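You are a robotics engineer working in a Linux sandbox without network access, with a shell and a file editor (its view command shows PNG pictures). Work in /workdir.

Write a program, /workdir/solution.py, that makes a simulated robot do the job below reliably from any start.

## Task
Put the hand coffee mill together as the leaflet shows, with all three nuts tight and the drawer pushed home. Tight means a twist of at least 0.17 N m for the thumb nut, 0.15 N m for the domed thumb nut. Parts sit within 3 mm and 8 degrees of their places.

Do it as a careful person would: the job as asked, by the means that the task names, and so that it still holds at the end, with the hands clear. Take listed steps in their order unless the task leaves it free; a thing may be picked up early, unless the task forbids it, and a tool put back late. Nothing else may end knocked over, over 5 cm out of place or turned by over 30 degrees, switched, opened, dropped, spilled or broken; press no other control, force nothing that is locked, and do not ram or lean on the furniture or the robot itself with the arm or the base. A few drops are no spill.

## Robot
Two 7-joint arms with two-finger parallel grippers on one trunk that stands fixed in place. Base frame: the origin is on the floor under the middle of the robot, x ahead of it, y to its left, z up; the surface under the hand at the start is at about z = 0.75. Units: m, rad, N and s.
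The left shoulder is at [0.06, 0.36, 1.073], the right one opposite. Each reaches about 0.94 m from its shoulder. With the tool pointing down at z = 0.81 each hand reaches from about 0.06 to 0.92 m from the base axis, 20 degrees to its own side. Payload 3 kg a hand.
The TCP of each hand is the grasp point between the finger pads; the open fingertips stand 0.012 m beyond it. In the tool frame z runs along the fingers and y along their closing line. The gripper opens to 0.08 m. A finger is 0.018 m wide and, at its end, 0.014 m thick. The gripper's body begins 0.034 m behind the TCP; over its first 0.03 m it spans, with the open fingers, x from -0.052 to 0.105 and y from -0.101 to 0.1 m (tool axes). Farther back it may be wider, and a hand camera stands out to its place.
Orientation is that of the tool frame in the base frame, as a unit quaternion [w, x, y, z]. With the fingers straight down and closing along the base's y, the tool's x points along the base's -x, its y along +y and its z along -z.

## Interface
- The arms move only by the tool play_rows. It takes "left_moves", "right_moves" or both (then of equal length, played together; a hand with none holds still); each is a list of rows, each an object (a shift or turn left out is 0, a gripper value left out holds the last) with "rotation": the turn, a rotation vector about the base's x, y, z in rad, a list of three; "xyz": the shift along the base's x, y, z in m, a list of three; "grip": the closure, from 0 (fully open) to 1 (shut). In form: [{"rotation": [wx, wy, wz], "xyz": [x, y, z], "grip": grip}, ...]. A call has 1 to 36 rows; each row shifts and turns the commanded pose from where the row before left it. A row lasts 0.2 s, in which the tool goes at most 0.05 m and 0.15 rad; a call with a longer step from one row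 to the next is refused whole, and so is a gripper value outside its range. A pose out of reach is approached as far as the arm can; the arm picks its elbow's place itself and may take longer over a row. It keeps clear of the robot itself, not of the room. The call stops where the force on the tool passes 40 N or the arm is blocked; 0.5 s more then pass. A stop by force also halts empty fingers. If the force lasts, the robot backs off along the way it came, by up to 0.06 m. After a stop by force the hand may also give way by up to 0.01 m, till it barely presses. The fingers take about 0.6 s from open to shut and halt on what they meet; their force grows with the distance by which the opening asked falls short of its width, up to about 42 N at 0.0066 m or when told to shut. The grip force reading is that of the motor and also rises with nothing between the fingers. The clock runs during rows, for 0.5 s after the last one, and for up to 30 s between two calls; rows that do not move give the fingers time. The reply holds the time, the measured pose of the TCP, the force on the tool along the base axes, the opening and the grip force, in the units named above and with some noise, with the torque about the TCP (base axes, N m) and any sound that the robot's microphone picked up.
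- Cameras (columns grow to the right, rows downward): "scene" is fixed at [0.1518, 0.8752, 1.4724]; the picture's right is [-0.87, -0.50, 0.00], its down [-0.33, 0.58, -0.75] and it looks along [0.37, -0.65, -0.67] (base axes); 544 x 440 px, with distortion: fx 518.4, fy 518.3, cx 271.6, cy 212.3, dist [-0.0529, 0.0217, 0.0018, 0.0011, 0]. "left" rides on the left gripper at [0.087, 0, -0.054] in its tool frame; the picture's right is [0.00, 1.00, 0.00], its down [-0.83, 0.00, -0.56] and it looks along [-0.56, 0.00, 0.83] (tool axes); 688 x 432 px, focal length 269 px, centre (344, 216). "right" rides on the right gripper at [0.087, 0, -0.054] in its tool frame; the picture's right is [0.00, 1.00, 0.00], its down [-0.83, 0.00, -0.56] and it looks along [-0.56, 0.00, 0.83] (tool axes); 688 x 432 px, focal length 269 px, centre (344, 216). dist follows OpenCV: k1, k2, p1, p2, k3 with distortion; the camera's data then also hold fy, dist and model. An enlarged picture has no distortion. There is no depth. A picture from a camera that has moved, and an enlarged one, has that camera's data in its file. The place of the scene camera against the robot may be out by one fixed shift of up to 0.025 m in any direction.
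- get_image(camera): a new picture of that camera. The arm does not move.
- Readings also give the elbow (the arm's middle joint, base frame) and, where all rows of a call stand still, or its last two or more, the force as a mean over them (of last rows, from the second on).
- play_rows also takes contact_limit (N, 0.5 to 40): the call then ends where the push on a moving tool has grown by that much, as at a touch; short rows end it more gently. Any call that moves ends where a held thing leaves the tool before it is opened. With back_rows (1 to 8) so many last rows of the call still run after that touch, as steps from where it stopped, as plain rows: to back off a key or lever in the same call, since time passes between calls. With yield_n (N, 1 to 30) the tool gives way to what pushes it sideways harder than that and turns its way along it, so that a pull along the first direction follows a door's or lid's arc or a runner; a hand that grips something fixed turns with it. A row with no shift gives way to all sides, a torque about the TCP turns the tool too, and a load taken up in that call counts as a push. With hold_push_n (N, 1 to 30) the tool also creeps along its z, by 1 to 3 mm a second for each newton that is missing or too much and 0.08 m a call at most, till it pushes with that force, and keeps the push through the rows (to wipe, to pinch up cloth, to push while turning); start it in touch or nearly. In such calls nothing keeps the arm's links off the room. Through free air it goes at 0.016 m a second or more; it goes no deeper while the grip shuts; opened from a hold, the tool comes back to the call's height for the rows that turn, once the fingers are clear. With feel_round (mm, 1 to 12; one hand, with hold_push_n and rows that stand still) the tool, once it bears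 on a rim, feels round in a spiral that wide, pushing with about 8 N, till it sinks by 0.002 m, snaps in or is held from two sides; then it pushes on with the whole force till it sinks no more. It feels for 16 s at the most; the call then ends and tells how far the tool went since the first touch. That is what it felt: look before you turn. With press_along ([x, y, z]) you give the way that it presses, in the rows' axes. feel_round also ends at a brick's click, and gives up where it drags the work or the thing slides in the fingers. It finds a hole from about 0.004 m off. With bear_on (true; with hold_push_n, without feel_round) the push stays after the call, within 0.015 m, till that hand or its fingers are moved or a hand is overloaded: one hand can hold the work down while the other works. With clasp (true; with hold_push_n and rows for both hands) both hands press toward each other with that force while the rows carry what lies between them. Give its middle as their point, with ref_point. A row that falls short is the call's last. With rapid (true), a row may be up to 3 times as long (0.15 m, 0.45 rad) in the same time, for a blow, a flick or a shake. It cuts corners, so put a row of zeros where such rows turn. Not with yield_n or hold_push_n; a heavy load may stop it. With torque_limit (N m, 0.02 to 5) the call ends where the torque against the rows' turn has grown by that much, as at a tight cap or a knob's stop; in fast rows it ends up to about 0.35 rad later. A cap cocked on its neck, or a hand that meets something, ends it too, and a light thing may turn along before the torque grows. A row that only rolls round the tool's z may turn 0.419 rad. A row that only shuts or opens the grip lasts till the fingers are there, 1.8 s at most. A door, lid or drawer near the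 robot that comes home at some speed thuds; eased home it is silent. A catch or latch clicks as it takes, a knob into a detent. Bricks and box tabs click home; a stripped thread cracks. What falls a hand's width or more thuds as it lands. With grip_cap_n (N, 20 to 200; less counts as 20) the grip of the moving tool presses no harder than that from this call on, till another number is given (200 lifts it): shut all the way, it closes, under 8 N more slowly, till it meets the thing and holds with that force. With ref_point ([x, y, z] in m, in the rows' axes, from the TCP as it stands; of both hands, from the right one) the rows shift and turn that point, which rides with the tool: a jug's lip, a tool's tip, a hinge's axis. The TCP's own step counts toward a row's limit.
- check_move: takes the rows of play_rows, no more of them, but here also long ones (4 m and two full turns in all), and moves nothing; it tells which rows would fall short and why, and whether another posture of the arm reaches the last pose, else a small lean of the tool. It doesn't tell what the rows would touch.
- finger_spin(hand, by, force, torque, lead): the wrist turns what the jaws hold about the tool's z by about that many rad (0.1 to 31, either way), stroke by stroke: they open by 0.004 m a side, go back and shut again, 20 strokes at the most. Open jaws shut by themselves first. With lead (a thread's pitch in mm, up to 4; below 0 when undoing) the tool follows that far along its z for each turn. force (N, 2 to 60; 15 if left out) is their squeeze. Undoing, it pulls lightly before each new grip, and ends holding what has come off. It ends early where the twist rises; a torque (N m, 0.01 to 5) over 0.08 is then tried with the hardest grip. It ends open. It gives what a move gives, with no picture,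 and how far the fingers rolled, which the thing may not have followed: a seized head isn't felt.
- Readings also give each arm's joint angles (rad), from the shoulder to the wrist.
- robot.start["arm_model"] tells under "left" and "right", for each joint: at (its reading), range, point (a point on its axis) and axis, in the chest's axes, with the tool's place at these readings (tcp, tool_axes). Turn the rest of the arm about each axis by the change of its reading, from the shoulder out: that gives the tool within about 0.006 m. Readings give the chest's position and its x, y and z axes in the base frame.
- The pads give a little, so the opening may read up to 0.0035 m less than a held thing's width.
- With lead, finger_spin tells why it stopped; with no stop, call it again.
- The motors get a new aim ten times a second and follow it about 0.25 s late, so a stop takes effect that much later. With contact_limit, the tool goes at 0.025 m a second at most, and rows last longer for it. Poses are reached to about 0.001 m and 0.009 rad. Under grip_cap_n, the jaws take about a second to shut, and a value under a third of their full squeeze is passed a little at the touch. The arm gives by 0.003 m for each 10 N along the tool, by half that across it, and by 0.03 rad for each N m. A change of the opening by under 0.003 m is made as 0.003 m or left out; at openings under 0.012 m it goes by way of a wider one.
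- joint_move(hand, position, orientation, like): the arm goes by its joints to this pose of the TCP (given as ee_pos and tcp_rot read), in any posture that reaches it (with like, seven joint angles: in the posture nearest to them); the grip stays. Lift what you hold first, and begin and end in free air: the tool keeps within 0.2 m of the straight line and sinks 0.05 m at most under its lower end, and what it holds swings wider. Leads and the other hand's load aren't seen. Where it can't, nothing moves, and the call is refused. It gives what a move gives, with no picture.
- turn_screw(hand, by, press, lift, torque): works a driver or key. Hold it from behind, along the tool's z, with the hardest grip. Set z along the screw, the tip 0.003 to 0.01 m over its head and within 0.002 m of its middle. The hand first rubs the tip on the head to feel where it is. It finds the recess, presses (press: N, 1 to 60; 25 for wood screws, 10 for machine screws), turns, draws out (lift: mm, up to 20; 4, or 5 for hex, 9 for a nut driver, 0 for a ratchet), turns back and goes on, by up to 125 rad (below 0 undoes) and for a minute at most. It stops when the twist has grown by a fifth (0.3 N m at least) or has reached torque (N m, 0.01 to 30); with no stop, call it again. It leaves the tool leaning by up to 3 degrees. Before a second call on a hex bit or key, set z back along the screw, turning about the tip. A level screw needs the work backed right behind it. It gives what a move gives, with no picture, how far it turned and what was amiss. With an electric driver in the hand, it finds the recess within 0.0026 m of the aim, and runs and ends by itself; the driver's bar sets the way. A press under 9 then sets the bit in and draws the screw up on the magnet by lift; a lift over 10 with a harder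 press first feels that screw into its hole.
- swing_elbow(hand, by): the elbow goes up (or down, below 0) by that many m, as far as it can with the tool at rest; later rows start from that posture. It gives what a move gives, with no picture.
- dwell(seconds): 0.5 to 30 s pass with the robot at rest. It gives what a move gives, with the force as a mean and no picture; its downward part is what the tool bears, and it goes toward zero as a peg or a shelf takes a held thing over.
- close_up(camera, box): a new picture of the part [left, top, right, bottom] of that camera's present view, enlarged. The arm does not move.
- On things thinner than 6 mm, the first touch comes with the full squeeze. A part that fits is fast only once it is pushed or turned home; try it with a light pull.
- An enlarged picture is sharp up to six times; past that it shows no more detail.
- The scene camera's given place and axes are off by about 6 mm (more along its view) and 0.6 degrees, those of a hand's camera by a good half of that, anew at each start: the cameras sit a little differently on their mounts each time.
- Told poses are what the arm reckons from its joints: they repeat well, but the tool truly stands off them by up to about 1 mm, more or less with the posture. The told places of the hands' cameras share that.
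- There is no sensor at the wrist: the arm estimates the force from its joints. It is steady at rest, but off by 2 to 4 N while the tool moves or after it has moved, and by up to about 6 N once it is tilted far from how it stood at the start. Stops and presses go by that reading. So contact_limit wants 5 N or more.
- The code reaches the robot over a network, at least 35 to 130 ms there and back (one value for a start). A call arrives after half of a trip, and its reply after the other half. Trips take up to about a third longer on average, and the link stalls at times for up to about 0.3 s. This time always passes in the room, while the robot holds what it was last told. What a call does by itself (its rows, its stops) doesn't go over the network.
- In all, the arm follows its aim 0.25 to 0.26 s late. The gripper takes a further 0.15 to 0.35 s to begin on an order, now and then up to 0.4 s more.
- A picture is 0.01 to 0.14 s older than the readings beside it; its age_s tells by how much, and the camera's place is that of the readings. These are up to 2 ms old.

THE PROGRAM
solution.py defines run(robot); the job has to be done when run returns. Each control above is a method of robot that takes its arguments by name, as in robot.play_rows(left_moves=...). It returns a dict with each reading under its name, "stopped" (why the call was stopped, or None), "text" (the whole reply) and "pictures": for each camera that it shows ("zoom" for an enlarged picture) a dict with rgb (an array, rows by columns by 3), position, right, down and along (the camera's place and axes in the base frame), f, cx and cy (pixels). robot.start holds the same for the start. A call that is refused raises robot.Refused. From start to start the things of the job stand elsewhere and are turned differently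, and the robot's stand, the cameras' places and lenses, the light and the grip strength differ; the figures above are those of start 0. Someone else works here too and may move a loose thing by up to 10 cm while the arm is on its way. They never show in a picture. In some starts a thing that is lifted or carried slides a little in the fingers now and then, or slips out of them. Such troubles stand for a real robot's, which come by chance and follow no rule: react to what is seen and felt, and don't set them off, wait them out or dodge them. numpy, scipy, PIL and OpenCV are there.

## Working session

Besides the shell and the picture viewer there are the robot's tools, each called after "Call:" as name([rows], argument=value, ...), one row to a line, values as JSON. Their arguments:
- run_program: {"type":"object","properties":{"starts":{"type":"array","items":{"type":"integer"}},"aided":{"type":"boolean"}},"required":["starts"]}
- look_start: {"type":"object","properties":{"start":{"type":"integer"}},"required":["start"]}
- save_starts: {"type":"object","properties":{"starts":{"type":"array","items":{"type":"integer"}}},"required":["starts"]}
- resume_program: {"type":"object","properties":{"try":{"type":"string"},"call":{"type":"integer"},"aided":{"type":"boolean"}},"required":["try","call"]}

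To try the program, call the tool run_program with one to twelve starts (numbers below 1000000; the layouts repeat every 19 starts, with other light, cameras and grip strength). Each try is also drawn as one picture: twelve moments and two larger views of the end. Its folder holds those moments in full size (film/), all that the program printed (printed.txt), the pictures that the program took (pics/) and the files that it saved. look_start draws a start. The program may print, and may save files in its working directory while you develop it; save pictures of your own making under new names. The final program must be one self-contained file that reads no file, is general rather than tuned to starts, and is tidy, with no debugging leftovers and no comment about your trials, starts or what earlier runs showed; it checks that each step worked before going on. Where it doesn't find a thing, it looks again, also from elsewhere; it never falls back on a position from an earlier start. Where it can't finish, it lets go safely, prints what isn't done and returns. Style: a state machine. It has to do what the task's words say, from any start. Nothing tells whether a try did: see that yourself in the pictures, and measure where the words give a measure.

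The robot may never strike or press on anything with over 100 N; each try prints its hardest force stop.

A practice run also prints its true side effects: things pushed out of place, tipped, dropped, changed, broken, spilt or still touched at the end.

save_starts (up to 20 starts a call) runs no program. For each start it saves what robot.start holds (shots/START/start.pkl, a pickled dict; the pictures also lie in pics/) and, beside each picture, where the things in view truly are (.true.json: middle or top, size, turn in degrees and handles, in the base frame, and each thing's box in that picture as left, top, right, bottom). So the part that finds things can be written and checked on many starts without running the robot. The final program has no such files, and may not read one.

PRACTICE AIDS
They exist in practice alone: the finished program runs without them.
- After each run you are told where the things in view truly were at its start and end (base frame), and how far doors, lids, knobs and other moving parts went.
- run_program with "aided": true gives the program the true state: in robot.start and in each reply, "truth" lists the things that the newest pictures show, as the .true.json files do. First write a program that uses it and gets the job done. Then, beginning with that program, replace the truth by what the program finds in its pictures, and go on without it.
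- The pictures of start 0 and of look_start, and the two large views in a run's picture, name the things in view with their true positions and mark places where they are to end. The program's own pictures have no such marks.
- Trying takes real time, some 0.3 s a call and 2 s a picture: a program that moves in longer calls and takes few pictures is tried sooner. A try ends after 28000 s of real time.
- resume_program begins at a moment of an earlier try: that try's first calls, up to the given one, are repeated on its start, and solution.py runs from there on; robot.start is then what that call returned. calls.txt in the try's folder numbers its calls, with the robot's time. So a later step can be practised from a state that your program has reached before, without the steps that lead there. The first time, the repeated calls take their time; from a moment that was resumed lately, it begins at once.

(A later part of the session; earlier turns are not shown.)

View /workdir/m1.png

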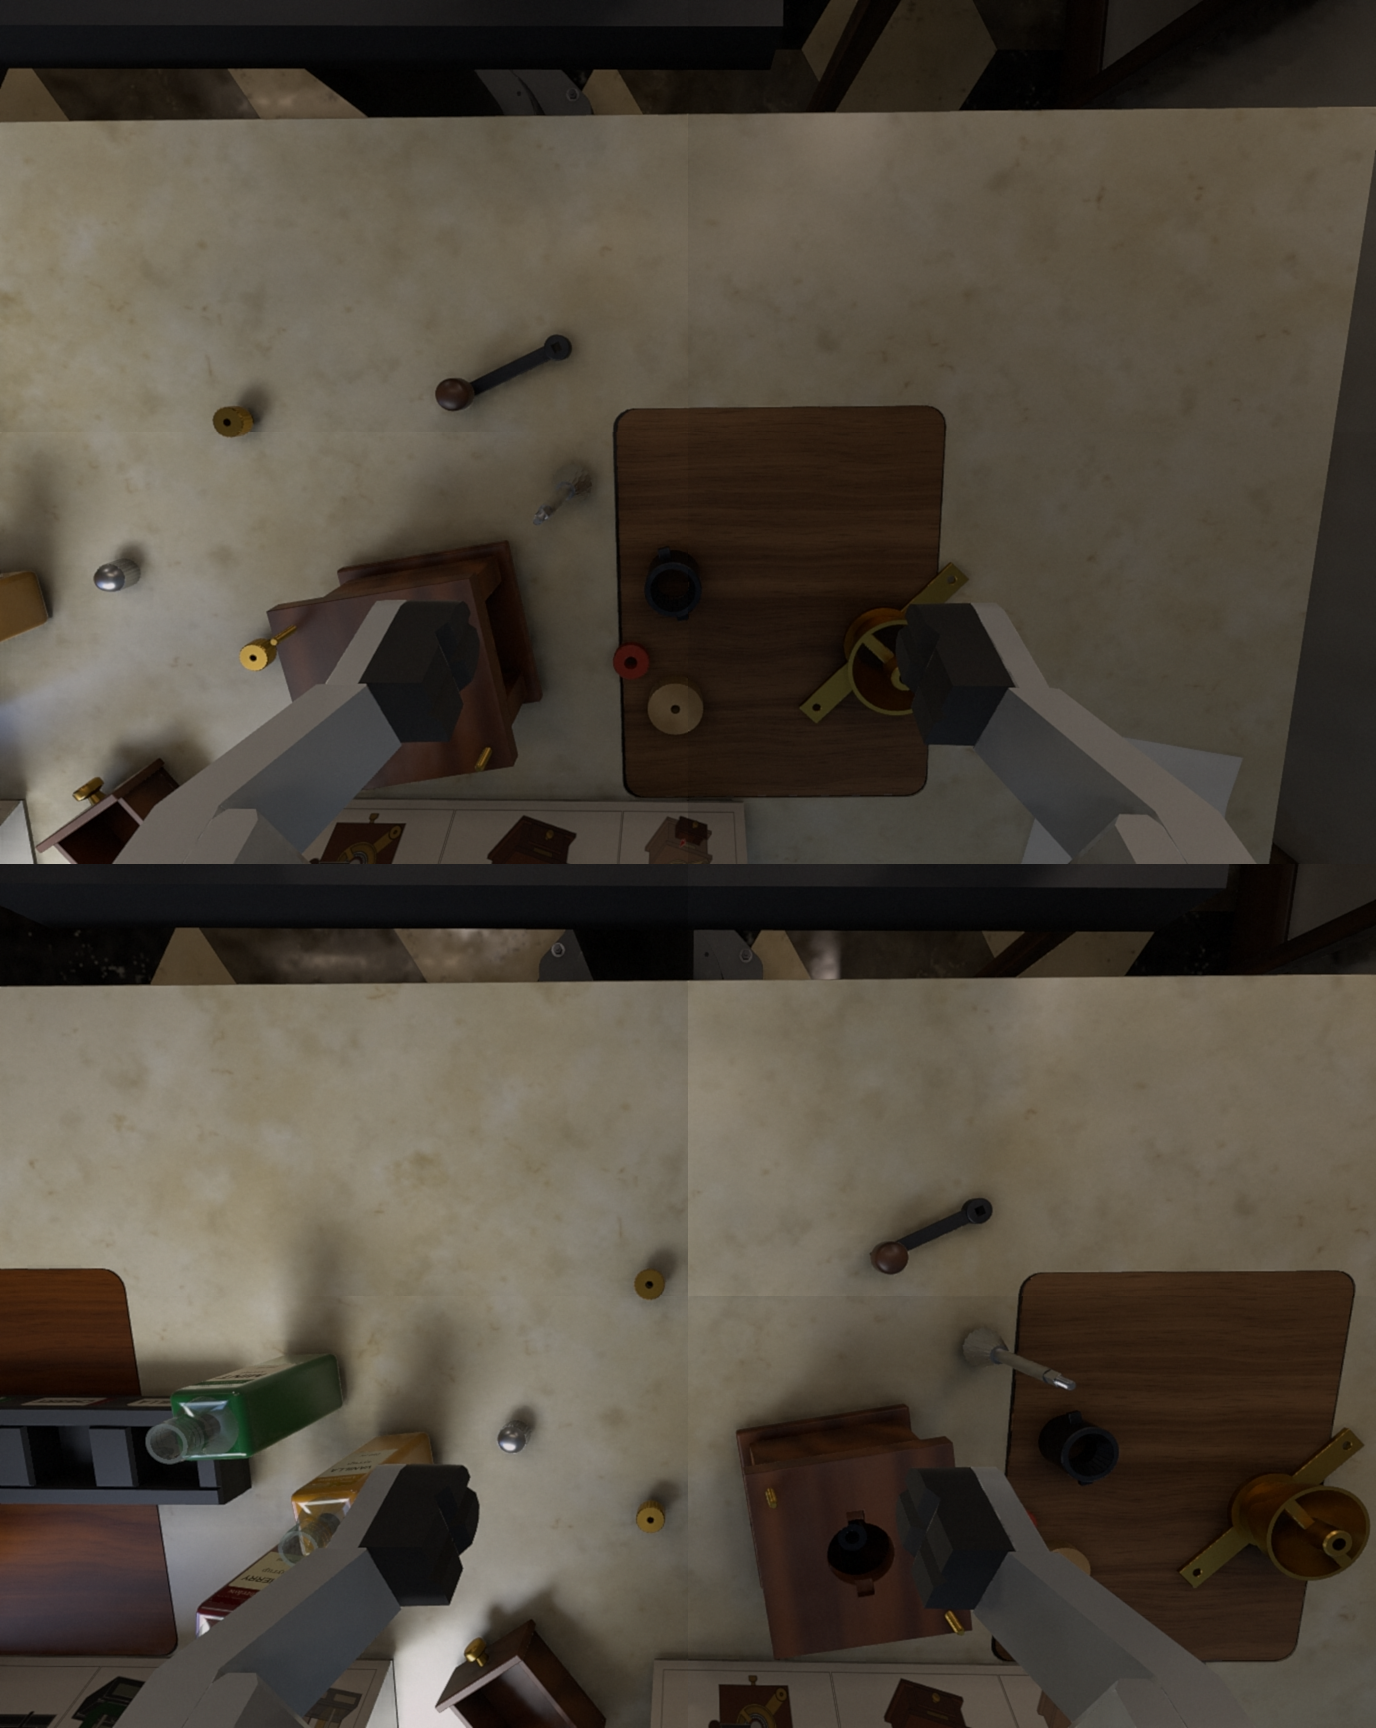

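```bash
cd /workdir && ls && ls dev && wc -l dev/*.py && cat dev/a_geom.py dev/b_fit.py
```

```text
dev
m1.png
m2.png
m3.png
pics
runs
shots
solution.py
start0
a_geom.py
b_fit.py
c_parts.py
d_arm.py
dim2.py
dim3.py
dimfit.py
lay.py
lib0.py
mont.py
mosaic.py
mount0.npy
rect.py
sv.py
t1.py
x1.py
x2.py
x3.py
x4.py
z_debug.py
  202 dev/a_geom.py
  144 dev/b_fit.py
   85 dev/c_parts.py
  216 dev/d_arm.py
   92 dev/dim2.py
   36 dev/dim3.py
   75 dev/dimfit.py
    2 dev/lay.py
   50 dev/lib0.py
   13 dev/mont.py
   14 dev/mosaic.py
   40 dev/rect.py
    8 dev/sv.py
   17 dev/t1.py
  105 dev/x1.py
   23 dev/x2.py
   47 dev/x3.py
   16 dev/x4.py
   20 dev/z_debug.py
 1205 total
import math
from functools import cached_property

import cv2
import numpy as np
from scipy.spatial.transform import Rotation

MM = 1e-3
X, Y, Z = np.eye(3)


# --------------------------------------------------------------------------- poses

def turn(vector):
    return cv2.Rodrigues(np.asarray(vector, float))[0]


def turn_between(start, end):
    """The rotation vector, in the outer axes, that takes one orientation to another."""
    return Rotation.from_matrix(end[:3, :3] @ start[:3, :3].T).as_rotvec()


def pose(position=(0, 0, 0), rotation=None, yaw=0.0):
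    result = np.eye(4)
    result[:3, :3] = turn(Z * yaw) if rotation is None else rotation
    result[:3, 3] = position
    return result


def inverse(frame):
    return pose(-frame[:3, :3].T @ frame[:3, 3], frame[:3, :3].T)


def carry(frame, points):
    return np.asarray(points) @ frame[:3, :3].T + frame[:3, 3]


def nudged(frame, step):
    """The frame shifted by step[:3] and turned about its origin by step[3:], in the outer axes."""
    return pose(frame[:3, 3] + step[:3], turn(step[3:]) @ frame[:3, :3])


def shifted(frame, shift):
    return pose(frame[:3, 3] + shift, frame[:3, :3])


def yaw_of(frame):
    return math.atan2(frame[1, 0], frame[0, 0])


def tilt_of(frame):
    return math.acos(np.clip(frame[2, 2], -1, 1))


def wrap(angle, period=2 * math.pi):
    return (angle + period / 2) % period - period / 2


def unit(vector):
    return vector / np.maximum(np.linalg.norm(vector, axis=-1, keepdims=True), 1e-12)


# --------------------------------------------------------------------------- shapes

class Shape:
    """A rigid thing made of turned and box-shaped solids, with the edges that a camera sees of it.

    Measures are given in mm and kept in m.
    """

    def __init__(self, spacing=1.0):
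        self.spacing = spacing * MM
        self.points, self.tangents = np.zeros((0, 3)), np.zeros((0, 3))
        self.lathes, self.boxes = [], []

    def _add(self, points, tangents):
        self.points = np.vstack([self.points, points])
        self.tangents = np.vstack([self.tangents, np.broadcast_to(tangents, points.shape)])
        return self

    def _shares(self, length, least=2):
        count = max(least, int(length / self.spacing))
        return (np.arange(count) + 0.5) / count

    def _ring(self, radius, height):
        angle = 2 * math.pi * self._shares(2 * math.pi * radius, 12)
        out = np.stack([np.cos(angle), np.sin(angle), 0 * angle], 1)
        return out * radius + Z * height, np.cross(Z, out)

    def line(self, *corners):
        for a, b in zip(np.array(corners[:-1]) * MM, np.array(corners[1:]) * MM):
            self._add(a + np.outer(self._shares(np.linalg.norm(b - a)), b - a), unit(b - a))
        return self

    def circle(self, radius, at):
        points, tangents = self._ring(radius * MM, 0)
        return self._add(points + np.array(at) * MM, tangents)

    def box(self, xs, ys, zs, edges=True):
        self.boxes.append(np.sort([xs, ys, zs]).T * MM)
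        if edges:
            for z in zs:
                self.line(*[(xs[i], ys[j], z) for i, j in ((0, 0), (0, 1), (1, 1), (1, 0), (0, 0))])
            for x in xs:
                for y in ys:
                    self.line((x, y, zs[0]), (x, y, zs[1]))
        return self

    def lathe(self, profile, at=(0, 0, 0), rotation=None, soft=()):
        """A turned solid from its (radius, height) corners; the soft ones show only in outline."""
        frame = pose(np.array(at) * MM, rotation)
        profile = np.array(profile) * MM
        self.lathes.append((frame, profile, soft))
        for i, (radius, height) in enumerate(profile):
            closes = i == len(profile) - 1 and np.allclose(profile[0], profile[-1])
            if radius > 0 and i not in soft and not closes:
                points, tangents = self._ring(radius, height)
                self._add(carry(frame, points), tangents @ frame[:3, :3].T)
        return self

    def _outlines(self, eye):
        """Where the sight lines from the eye graze the turned solids."""
        for frame, profile, soft in self.lathes:
            e = carry(inverse(frame), eye)
            far, bearing = max(math.hypot(e[0], e[1]), 1e-9), math.atan2(e[1], e[0])
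            rise, flare = np.diff(profile[:, 1]), np.diff(profile[:, 0])
            for (r, z), dr, dz in zip(profile, flare, rise):
                cosine = (r + dr / dz * (e[2] - z)) / far if abs(dz) > 0.4 * MM else 2
                for angle in (bearing + s * math.acos(cosine) for s in (-1, 1) if abs(cosine) < 1):
                    out = np.array([math.cos(angle), math.sin(angle), 0])
                    along = out * dr + Z * dz
                    points = out * r + Z * z + np.outer(self._shares(math.hypot(dr, dz), 1), along)
                    yield carry(frame, points), np.tile(frame[:3, :3] @ unit(along), (len(points), 1))
            for i in soft:
                points, tangents = self._ring(*profile[i])
                out, sight = np.cross(tangents, Z), e - points
                before, after = (((out * rise[k] - Z * flare[k]) * sight).sum(1) for k in (i - 1, i))
                grazed = before * after < 0
                yield carry(frame, points[grazed]), tangents[grazed] @ frame[:3, :3].T

    @cached_property
    def cloud(self):
        """Points all over the surface, for keeping clear of it."""
        gap, patches = 3 * max(self.spacing, 1.6 * MM), []
        for low, high in self.boxes:
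            ticks = [np.linspace(a, b, 2 + int((b - a) / gap)) for a, b in zip(low, high)]
            grid = np.stack(np.meshgrid(*ticks), -1).reshape(-1, 3)
            patches.append(grid[((grid == low) | (grid == high)).any(1)])
        for frame, profile, _ in self.lathes:
            for a, b in zip(profile[:-1], profile[1:]):
                for radius, height in np.linspace(a, b, 2 + int(np.linalg.norm(b - a) / gap))[1:]:
                    angle = np.linspace(0, 2 * math.pi, 6 + int(2 * math.pi * radius / gap), endpoint=False)
                    ring = np.stack([radius * np.cos(angle), radius * np.sin(angle), height + 0 * angle], 1)
                    patches.append(carry(frame, ring))
        return np.vstack(patches)

    @cached_property
    def bounds(self):
        return np.array([self.cloud.min(0), self.cloud.max(0)])

    def hides(self, points, eye):
        """Which of the points this shape hides from the eye."""
        middle, radius = self.bounds.mean(0), np.linalg.norm(np.ptp(self.bounds, axis=0)) / 2
        hidden = np.linalg.norm(np.cross(unit(eye - points), middle - eye), axis=1) < radius
        if hidden.any():
            hidden[hidden] = self._blocks(points[hidden], eye)
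        return hidden

    def _blocks(self, points, eye):
        skin = 0.6 * MM
        ways = unit(eye - points)
        reach = np.linalg.norm(eye - points, axis=1)
        hidden = np.zeros(len(points), bool)
        with np.errstate(divide="ignore", invalid="ignore"):
            for low, high in self.boxes:
                a, b = (low + 0.05 * MM - points) / ways, (high - 0.05 * MM - points) / ways
                enter, leave = np.minimum(a, b).max(1), np.maximum(a, b).min(1)
                hidden |= (leave > np.maximum(enter, skin)) & (enter < reach)
            for frame, profile, _ in self.lathes:
                o, d = carry(inverse(frame), points), ways @ frame[:3, :3]
                oo, od, dd = ((u[:, :2] * v[:, :2]).sum(1) for u, v in ((o, o), (o, d), (d, d)))
                for (r0, z0), (r1, z1) in zip(profile[:-1], profile[1:]):
                    if abs(z1 - z0) < 1e-6:
                        t = (z0 - o[:, 2]) / d[:, 2]
                        r = np.sqrt(oo + 2 * t * od + t * t * dd)
                        hidden |= (t > skin) & (t < reach) & ((r - r0) * (r - r1) < 0)
                        continue
                    slope = (r1 - r0) / (z1 - z0)
                    r, dr = r0 + slope * (o[:, 2] - z0), slope * d[:, 2]
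                    a, b, c = dd - dr * dr, od - r * dr, oo - r * r
                    root = np.sqrt(b * b - a * c)
                    for t in ((-b - root) / a, (-b + root) / a):
                        z = o[:, 2] + t * d[:, 2]
                        hidden |= (t > skin) & (t < reach) & ((z - z0) * (z - z1) < 0)
        return hidden

    def edges(self, eye):
        """The edge points that are seen from the eye, with their directions."""
        found = [(self.points, self.tangents), *self._outlines(eye)]
        points, tangents = (np.vstack(column) for column in zip(*found))
        seen = ~self.hides(points, eye)
        return points[seen], tangents[seen]


# --------------------------------------------------------------------------- pictures and fitting

class View:
    """A picture, the place of its camera, and the things known to stand in front of it."""

    def __init__(self, picture, mount=None):
        self.rgb = picture["rgb"]
        self.f = picture["f"]
        self.centre = np.array([picture["cx"], picture["cy"]]) - 0.5
        axes = np.array([picture["right"], picture["down"], picture["along"]]).T
        self.told = pose(picture["position"], Rotation.from_matrix(axes).as_matrix())
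        self.camera = self.told if mount is None else self.told @ mount
        self.screens = []
        self._levels = {}

    def level(self, n):
        """The picture, its dark parts lifted, halved n times."""
        if n not in self._levels:
            image = np.sqrt(self.rgb.astype(np.float32) / 255)
            if n:
                image = cv2.resize(image, None, fx=0.5 ** n, fy=0.5 ** n, interpolation=cv2.INTER_AREA)
            self._levels[n] = cv2.GaussianBlur(image, (0, 0), 0.7)
        return self._levels[n]

    def pixels(self, seen):
        """Where points that are given in the camera's axes lie in the picture."""
        return self.centre + self.f * seen[..., :2] / np.maximum(seen[..., 2:], 1e-3)

    def project(self, points):
        return self.pixels(carry(inverse(self.camera), points))

    def inside(self, pixels, margin=3):
        size = np.array(self.rgb.shape[1::-1])
        return ((pixels > margin) & (pixels < size - 1 - margin)).all(-1)

    def shows(self, points, own=None):
        """Which of these points lie in the picture and behind none of its screens but their own."""
        shown = self.inside(self.project(points))
        for shape, frame in self.screens:
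            if shape is not own:
                back = inverse(frame)
                shown[shown] = ~shape.hides(carry(back, points[shown]), carry(back, self.camera[:3, 3]))
        return shown

    def sample(self, pixels, n=0):
        grid = ((pixels + 0.5) * 0.5 ** n - 0.5).astype(np.float32)
        flat = grid.reshape(len(grid), -1, 2)
        values = cv2.remap(self.level(n), flat, None, cv2.INTER_LINEAR, borderMode=cv2.BORDER_REPLICATE)
        return values.reshape(grid.shape[:-1] + (3,))


class Trace:
    """A shape's edge points in one view, and the picture's edges that run near each of them."""

    FAINT = 0.005

    def __init__(self, view, shape, relative, reach):
        self.view = view
        points, tangents = shape.edges(inverse(relative)[:3, 3])
        ways = view.pixels(carry(relative, points + tangents * 0.1 * MM)) - view.pixels(carry(relative, points))
        size = view.f * MM / np.maximum(carry(relative, points)[:, 2], 1e-3)
        keep = view.shows(carry(view.camera @ relative, points), shape)
        keep &= np.linalg.norm(ways, axis=1) > 0.03 * size
        self.points, self.size, ways = points[keep], size[keep] / MM, unit(ways[keep])
        self.share = keep.mean() if len(keep) else 0.0
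        self.normals = ways[:, ::-1] * [1, -1]
        self.pixels = view.pixels(carry(relative, self.points))
        self.offsets, self.weights, self.grain = np.zeros((0, 1)), np.zeros((0, 1)), 1
        if len(self.points):
            self._search(ways, reach * np.median(self.size))

    def _search(self, ways, reach):
        n = int(np.clip(math.ceil(math.log2(max(reach, 1) / 12)), 0, 3))
        self.grain = 2 ** n
        span = int(reach / self.grain) + 4
        across = np.arange(-span, span + 1)[None, :, None, None] * self.normals[:, None, None]
        along = np.arange(-2, 3)[None, None, :, None] * ways[:, None, None]
        strip = self.view.sample(self.pixels[:, None, None] + (across + along) * self.grain, n).mean(2)
        slope = np.linalg.norm(strip[:, 2:] - strip[:, :-2], axis=2) / 2
        left, mid, right = slope[:, :-2], slope[:, 1:-1], slope[:, 2:]
        peaks = np.where((mid > left) & (mid >= right), mid, 0)
        fine = 0.5 * (left - right) / np.minimum(left - 2 * mid + right, -1e-9)
        best = np.argsort(-peaks, axis=1)[:, :4]
        peaks = np.take_along_axis(peaks, best, 1)
        self.offsets = (best - span + 2 + np.take_along_axis(np.clip(fine, -1, 1), best, 1)) * self.grain
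        self.weights = peaks ** 2 / (peaks ** 2 + (2 * self.FAINT) ** 2) * np.sqrt(peaks / (peaks[:, :1] + 1e-9))

    def moved(self, relative):
        return ((self.view.pixels(carry(relative, self.points)) - self.pixels) * self.normals).sum(1)

    def likeness(self, moved, width):
        """For each point and each edge near it, how well they agree; and the width used, in pixels."""
        width = np.hypot(width * self.size, 0.6 * self.grain)[:, None]
        return self.weights * np.exp(-0.5 * ((self.offsets - moved[:, None]) / width) ** 2), width[:, 0]


def adjust(place, start, leeway, reach):
    """Finds the numbers that lay shapes best onto the edges in their views.

    place(numbers) lists (view, shape, the shape's pose in the camera's axes); leeway tells how far each
    number is expected to stray from its start. Returns the numbers and the share of edges that were met.
    """
    start, leeway = np.array(start, float), np.array(leeway, float)
    free = np.flatnonzero(leeway)
    numbers, fine = start.copy(), 0.12 * MM
    stages = [reach * 0.4 ** k for k in range(8) if reach * 0.4 ** k > 1.1 * MM] + [0.8 * MM, 0.5 * MM]
    for stage in stages:
        traces = [Trace(view, shape, relative, stage) for view, shape, relative in place(numbers)]
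        slopes = []
        for i in free:
            tried = place(numbers + 1e-5 * (np.arange(len(numbers)) == i))
            slopes.append(np.concatenate([t.moved(r) for t, (_, _, r) in zip(traces, tried)]) / 1e-5)
        slopes = np.array(slopes).reshape(len(free), -1).T
        ends = np.cumsum([len(t.points) for t in traces])[:-1]
        step, pull = np.zeros(len(free)), 20 / leeway[free] ** 2
        for width in np.geomspace(0.5 * stage, max(0.2 * stage, fine), 6):
            aims, trust = [], []
            for trace, moved in zip(traces, np.split(slopes @ step, ends)):
                likeness, pixels = trace.likeness(moved, width)
                total = likeness.sum(1)
                aims.append((likeness * trace.offsets).sum(1) / np.maximum(total, 1e-9))
                trust.append(total / (total + 0.15) / pixels ** 2)
            aims, trust = np.concatenate(aims), np.concatenate(trust)
            step = np.linalg.solve(slopes.T @ (slopes * trust[:, None]) + np.diag(pull),
                                   slopes.T @ (trust * aims) - pull * (numbers - start)[free])
        numbers[free] += step
    return numbers, support(place(numbers))


def support(placed, width=0.2 * MM):
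    traces = [Trace(view, shape, relative, 3 * width) for view, shape, relative in placed]
    met = np.concatenate([t.likeness(np.zeros(len(t.points)), width)[0].max(1) for t in traces])
    return met.sum() / max(len(met), 20)


def locate(shape, views, guess, leeway, reach):
    """The pose of a shape near a guess, and the share of its edges that the views show there."""
    def place(step):
        return [(view, shape, inverse(view.camera) @ nudged(guess, step)) for view in views]

    step, met = adjust(place, np.zeros(6), leeway, reach)
    return nudged(guess, step), met
```

```bash
cd /workdir && cat dev/c_parts.py dev/d_arm.py dev/z_debug.py dev/sv.py
```

```text
# --------------------------------------------------------------------------- the mill's parts

TABLE = 0.75
LID = 87                    # height of the case's top, mm
STUD = 58.1                 # the studs stand this far out along both axes, mm


def cap(radius, foot, top, steps=6):
    """The corners of a rounded top."""
    angles = np.linspace(0, math.pi / 2, steps)[:-1]
    return [(radius * math.cos(a), foot + (top - foot) * math.sin(a)) for a in angles] + [(0, top)]


def case_shape():
    """The drawer's opening faces -y."""
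    shape = Shape(2.0).box((-73.9, 73.9), (-73.9, 73.9), (75.4, LID)).circle(24.4, (0, 0, LID))
    shape.box((-73.5, 73.5), (-73.5, 73.5), (0, 12), edges=False)
    shape.box((-64, 64), (-64, 64), (12, 75.4), edges=False)
    for side in (-1, 1):
        shape.line(*[(side * x, y, LID) for x, y in ((24.5, 6.3), (33.6, 6.3), (33.6, -6.3), (24.5, -6.3))])
        shape.lathe([(2.9, LID), (2.9, 103.5), (2, 105.2), (0, 105.2)], (side * STUD, side * STUD, 0), soft=(1,))
    return shape


def opening_shape():
    """The drawer's opening and the name plate over it."""
    shape = Shape(1.5).line((-41.2, -64.2, 13), (-41.2, -64.2, 51.5), (41.2, -64.2, 51.5), (41.2, -64.2, 13))
    return shape.line((-25, -64.6, 70), (-25, -64.6, 57.5), (25, -64.6, 57.5), (25, -64.6, 70))


def spindle_shape():
    shape = Shape(0.7).lathe([(0, 0), (4, 0), (4, 13.2), (16.6, 13.2), (7.7, 37.2), (4.92, 37.2), (4.92, 96.2),
                              (0, 96.2)])
    shape.box((-3.25, 3.25), (-3.25, 3.25), (96.2, 105.2))
    return shape.lathe([(2.85, 105.2), (2.85, 115.7), (1.9, 117.3), (0, 117.3)], soft=(1,))


def ring_shape():
    shape = Shape(1.0).lathe([(15, 0), (22.5, 0), (23.5, 1), (23.5, 30), (22.5, 31), (18.45, 31), (12.9, 18), (15, 0)],
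                             soft=(6,))
    for side in (-1, 1):
        shape.box((side * 22.8, side * 32.5), (-5, 5), (16, 20))
    return shape


def hopper_shape():
    shape = Shape(1.2).lathe([(24.4, 0), (34.1, 0), (34.1, 3.9), (27.6, 3.9), (27.6, 9.2), (41.3, 39.9), (38.05, 39.9),
                              (24.4, 8.4), (24.4, 0)], soft=(4, 7))
    shape.lathe([(5.4, 27), (11, 27), (11, 52.9), (10, 53.9), (5.4, 53.9), (5.4, 27)])
    for side in (-1, 1):
        shape.box((side * 32, side * 93), (-11, 11), (0, 3.5)).circle(4, (side * 82.2, 0, 3.5))
    return shape


def nut_shape():
    return Shape(0.6).lathe([(3.3, 0), (6.7, 0), (6.7, 8), (12.53, 8), (12.53, 17), (11.5, 18), (3.3, 18), (3.3, 0)])


def collar_shape():
    return Shape(0.7).lathe([(6.1, 0), (15, 0), (16, 1), (16, 7), (15, 8), (6.1, 8), (5.55, 4), (6.1, 0)], soft=(6,))


def crank_shape():
    """The hub lies at the origin, the knob along +x."""
    shape = Shape(0.8).lathe([(0, 0), (10.45, 0), (10.45, 9.4), (9.85, 10), (0, 10)])
    shape.line(*[(3.7 * x, 3.7 * y, 10) for x, y in ((1, 1), (-1, 1), (-1, -1), (1, -1), (1, 1))])
    shape.box((8.5, 91.9), (-5.6, 5.6), (4, 7.8))
    knob = [(0, 0), (5, 0), (5, 4), (6, 7.8), (6, 16.5), (9.8, 17.5), (12.85, 20.5)] + cap(12.85, 31.6, 38)
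    return shape.lathe(knob, (85, 0, 0), soft=range(4, 12))


def dome_shape():
    return Shape(0.6).lathe([(0, 0), (12.53, 0), (12.53, 13.2)] + cap(12.2, 13.2, 19.5, 7), soft=range(4, 9))


def drawer_shape():
    """The origin lies at the foot of the front's inner face, and the knob points along -y."""
    shape = Shape(2.0).box((-44.7, 44.7), (-7.6, 0), (0, 42)).box((-40, 40), (111.4, 116.2), (0, 36))
    shape.box((-35.2, 35.2), (0, 111.4), (0, 5))
    for side in (-1, 1):
        shape.box((side * 40, side * 35.2), (0, 111.4), (0, 36))
    knob = [(3.9, 0), (3.9, 7.5), (8.7, 10.4), (8.7, 17.7), (6.7, 19.2), (0, 19.2)]
    return shape.lathe(knob, (0, -7.6, 21), turn(X * math.pi / 2), soft=(2, 3))


# --------------------------------------------------------------------------- the arms

DOWN = np.diag([-1.0, 1.0, -1.0])
CAMERA = pose((0.0866, 0, -0.0539), turn(-Y * 0.5975) @ turn(Z * math.pi / 2))
SPAN = 0.08                 # the widest opening


def stance(position, heading, lean=0.0):
    """A tool pose with a level closing line. With heading 0 the camera is on the robot's side of the hand;
    a lean above 0 raises the camera."""
    return pose(position, turn(Z * heading) @ turn(Y * lean) @ DOWN)


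def heading_of(tool):
    return math.atan2(-tool[0, 1], tool[1, 1])


def tip_drop(lean):
    """How far the lowest corner of a finger lies under the TCP."""
    return (12 * math.cos(lean) + 8 * abs(math.sin(lean))) * MM


def hand_shape(opening):
    """The fingers, the body with its side box, and the camera, in the tool's axes."""
    shape, gap = Shape(3.0), opening / 2 / MM
    for side in (-1, 1):
        for width, inner, outer, ends in ((9.3, 0, 14.5, (-6.6, 12)), (10.5, 7, 21, (-16, -6.6)),
                                          (10.8, 12, 28, (-34, -16))):
            shape.box((-width, width), (side * (gap + inner), side * (gap + outer)), ends, edges=False)
    shape.box((-22, 22), (-101, 101), (-60, -34), edges=False).box((-32, 32), (-104, 104), (-125, -60), edges=False)
    return shape.box((-52, -22), (-25, 25), (-90, -45), edges=False)


CAMERA_BOXES = np.array([[(70, -16, -72), (106, 16, -35)], [(22, -8, -100), (70, 8, -62)]]) * MM


def gap_to_boxes(points, boxes):
    """The least distance from any of the points to any of the boxes; below 0 inside one."""
    if not len(points):
        return 1.0
    least = 1.0
    for low, high in boxes:
        out = np.maximum(low - points, points - high)
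        near = out[out.max(1) < min(least, 0.05)]
        if len(near):
            least = min(least, (np.linalg.norm(np.maximum(near, 0), axis=1) + np.minimum(near.max(1), 0)).min())
    return least


def gap_to_rod(points, a, b, radius):
    share = np.clip((points - a) @ (b - a) / max((b - a) @ (b - a), 1e-9), 0, 1)
    return np.linalg.norm(points - a - np.outer(share, b - a), axis=1).min(initial=1.0) - radius


class Arm:
    """One arm: its readings, its joints' geometry, its camera, and the calls that move it."""

    def __init__(self, robot, side):
        self.robot, self.side = robot, side
        self.reading = robot.start
        model = robot.start["arm_model"][side]
        chest = pose(robot.start["chest position"], np.array(robot.start["chest axes"]).T)
        self.rest, self.limits = np.array(model["at"]), np.array(model["range"])
        self.pivots, self.axes = carry(chest, model["point"]), unit(np.array(model["axis"]) @ chest[:3, :3].T)
        self.tool_at_rest = self.tool
        self.mount = np.eye(4)

    # ---- readings

    def read(self, name):
        return np.array(self.reading[f"{self.side}_{name}"])

    @property
    def tool(self):
        w, x, y, z = self.read("tcp_rot")
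        return pose(self.read("ee_pos"), Rotation.from_quat([x, y, z, w]).as_matrix())

    @property
    def joints(self):
        return self.read("joint angles")

    @property
    def opening(self):
        return float(self.read("opening"))

    # ---- geometry

    def links(self, joints):
        """The tool's pose, and each joint's place and axis, at these angles."""
        rotation, shift, pivots, axes = np.eye(3), np.zeros(3), [], []
        for pivot, axis, angle in zip(self.pivots, self.axes, joints - self.rest):
            pivots.append(rotation @ pivot + shift)
            axes.append(rotation @ axis)
            rotation = rotation @ turn(axis * angle)
            shift = pivots[-1] - rotation @ pivot
        return pose(shift, rotation) @ self.tool_at_rest, np.array(pivots), np.array(axes)

    def bearing(self, position):
        x, y, _ = position - self.pivots[0]
        return math.atan2(y, x)

    def solve(self, target, seed=None, margin=0.1):
        """Joint angles for a tool pose, elbow up and well inside the limits; None if there are none."""
        low, high = self.limits[:, 0] + margin, self.limits[:, 1] - margin
        if np.linalg.norm(carry(target, -0.207 * Z) - self.pivots[0]) > 0.81:
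            return None
        if seed is None:
            bearing = self.bearing(carry(target, -0.2 * Z))
            middle = self.limits[6].mean()
            roll = (heading_of(target) - bearing) * np.sign(self.axes[6, 2])
            seed = [bearing * np.sign(self.axes[0, 2]), 0.2, 0, 2.0, 0, 1.0, middle + wrap(roll - middle)]
        joints = np.clip(seed, low, high)
        for round_ in range(40):
            tool, pivots, axes = self.links(joints)
            error = np.r_[target[:3, 3] - tool[:3, 3], 0.3 * turn_between(tool, target)]
            if round_ > 2 and np.linalg.norm(error) < 0.2 * MM:
                return joints if joints[3] > 0.68 else None
            jacobian = np.vstack([np.cross(axes, tool[:3, 3] - pivots).T, 0.3 * axes.T])
            wish = np.zeros(7)
            wish[2] = -0.5 * joints[2] if round_ < 8 else 0
            step = wish + jacobian.T @ np.linalg.solve(jacobian @ jacobian.T + 1e-4 * np.eye(6),
                                                       error - jacobian @ wish)
            joints = np.clip(joints + step / max(1, np.abs(step).max() / 0.5), low, high)
        return None

    def winding(self, tool, joints):
        """The tool's heading, with the whole turns that the wrist's last joint stands at."""
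        rough = self.bearing(carry(tool, -0.2 * Z)) + joints[6] * np.sign(self.axes[6, 2])
        return rough + wrap(heading_of(tool) - rough)

    def clearance(self, tool, joints, opening, cloud, load=None):
        """How near the hand, its load and the forearm come to the points of a cloud."""
        local = carry(inverse(tool), cloud)
        near = local[np.linalg.norm(local + 0.04 * Z, axis=1) < 0.19]
        gaps = [gap_to_boxes(near, [*hand_shape(opening).boxes, *CAMERA_BOXES]),
                gap_to_rod(local, -0.15 * Z, -0.23 * Z, 0.052)]
        if joints is not None:
            pivots = self.links(joints)[1]
            gaps += [gap_to_rod(cloud, pivots[4], pivots[3], 0.072), min(pivots[3:5, 2]) - 0.075 - TABLE]
        if load is not None:
            shape, held = load
            gaps.append(gap_to_boxes(carry(inverse(held), local), [shape.bounds]))
        corners = [(x, y, -0.035) for x in (-0.022, 0.022) for y in (-0.101, 0.101)]
        corners += [(0.1, 0, -0.036), (0.106, 0, -0.06), (-0.052, 0, -0.045), (-0.052, 0, -0.09)]
        return min(*gaps, carry(tool, corners)[:, 2].min() - TABLE)

    # ---- calls

    def call(self, name, **arguments):
        reply = getattr(self.robot, name)(**arguments)
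        if f"{self.side}_ee_pos" in reply:
            self.reading = reply
        return reply

    def play(self, rows, **options):
        """Plays rows; returns why they were stopped, or None."""
        for first in range(0, len(rows), 36):
            stopped = self.call("play_rows", **{f"{self.side}_moves": rows[first:first + 36]}, **options)["stopped"]
            if stopped:
                return stopped
        return None

    @staticmethod
    def between(start, end, swing=None, stride=0.04, angle=0.13):
        """Poses along a straight way, the last of them its end; swing is the change of heading."""
        if swing is None:
            swing = wrap(heading_of(end) - heading_of(start))
        shift, rest = end[:3, 3] - start[:3, 3], turn_between(start, turn(-Z * swing) @ end[:3, :3])
        count = math.ceil(max(np.linalg.norm(shift) / stride, math.hypot(swing, np.linalg.norm(rest)) / angle, 1))
        return [pose(start[:3, 3] + s * shift, turn(Z * s * swing) @ turn(s * rest) @ start[:3, :3])
                for s in np.arange(1, count + 1) / count]

    def follow(self, poses, opening=None, **options):
        poses = [self.tool, *poses]
        rows = [{"xyz": (b[:3, 3] - a[:3, 3]).tolist(), "rotation": turn_between(a, b).tolist()}
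                for a, b in zip(poses[:-1], poses[1:])]
        if opening is not None:
            rows[0]["grip"] = float(np.clip(1 - opening / SPAN, 0, 1))
        return self.play(rows, **options)

    def go(self, target, stride=0.02, **options):
        return self.follow(self.between(self.tool, target, stride=stride), **options)

    def shift(self, shift, stride=0.02, **options):
        return self.go(shifted(self.tool, shift), stride, **options)

    def settle(self, target, tolerance=0.25 * MM):
        """Goes to a pose nearby and takes up what the arm falls short of it."""
        for _ in range(3):
            stopped = self.go(target)
            if stopped or np.linalg.norm(self.tool[:3, 3] - target[:3, 3]) < tolerance:
                return stopped
        return None

    def grip(self, opening):
        self.play([{"grip": float(np.clip(1 - opening / SPAN, 0, 1))}])

    def look(self, points=None):
        """A picture of the hand's camera, enlarged round the points if there are any."""
        if points is None:
            picture = self.call("get_image", camera=self.side)["pictures"][self.side]
        else:
            lens = self.robot.start["pictures"][self.side]
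            size = np.array(lens["rgb"].shape[1::-1])
            seen = carry(inverse(self.tool @ CAMERA @ self.mount), points)
            pixels = np.clip([lens["cx"], lens["cy"]] + lens["f"] * seen[:, :2] / np.maximum(seen[:, 2:], 0.01), 0, size)
            half = size / 2 * np.clip((np.ptp(pixels, axis=0) / size).max(), 1 / 6, 0.99)
            middle = np.clip((pixels.min(0) + pixels.max(0)) / 2, half, size - half)
            box = [int(round(v)) for v in (*(middle - half), *(middle + half))]
            picture = self.call("close_up", camera=self.side, box=box)["pictures"]["zoom"]
        view = View(picture, self.mount)
        view.tool = view.told @ inverse(CAMERA)
        view.screens = [(hand_shape(self.opening), view.tool)]
        return view


# ---- development only
import pickle
_N=[0]
def _draw(placed,tag):
    ims={}
    for view,shape,rel in placed:
        if id(view) not in ims: ims[id(view)]=(255*(view.rgb[:,:,::-1]/255.)**0.7).astype(np.uint8).copy()
        im=ims[id(view)]; t=Trace(view,shape,rel,0.6*MM)
        if len(t.points):
            m=t.likeness(np.zeros(len(t.points)),0.2*MM)[0].max(1)
            for (u,v),k in zip(t.pixels,m): cv2.circle(im,(int(u*16),int(v*16)),12,(0,255,0) if k>0.4 else (0,0,255),-1,cv2.LINE_AA,4)
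    for k,im in enumerate(ims.values()): cv2.imwrite('d%03d_%s%d.jpg'%(_N[0],tag,k),im,[1,88])
    _N[0]+=1
def show(tag,views,things): _draw([(v,s,inverse(v.camera)@T) for v in views for s,T in things],tag)
def fmt(T): return '[%.2f %.2f %.2f] yaw %.1f tilt %.2f'%(*(T[:3,3]/MM),math.degrees(yaw_of(T)),math.degrees(tilt_of(T)))
def state(arm,tag=''):
    r=arm.reading; s=arm.side
    print('  ',tag,'t',r['t'],'p',r[s+'_ee_pos'],'F',r[s+'_ft_force'],'M',r[s+'_wrist_torque'],'open',r[s+'_opening'],r[s+'_finger_force'],'q',np.round(r[s+'_joint angles'],2).tolist(),'|',r['stopped'],{k:v for k,v in r.items() if not k.startswith(('left_','right_','chest','left joints','right joints')) and k not in('t','text','stopped','truth','pictures','arm_model')})
import pickle,glob,cv2,numpy as np
def load(s):
    f=sorted(glob.glob(f'/workdir/runs/*_start{s}/survey.pk'))[-1]
    out,t0=pickle.load(open(f,'rb'))
    for d in out: d['rgb']=cv2.imdecode(d['rgb'],1)
    T={}
    for t in t0+[t for d in out for t in d.get('truth',[])]: T[(t['name'],tuple(t['centre']))]=t
    return out,list(T.values())
```

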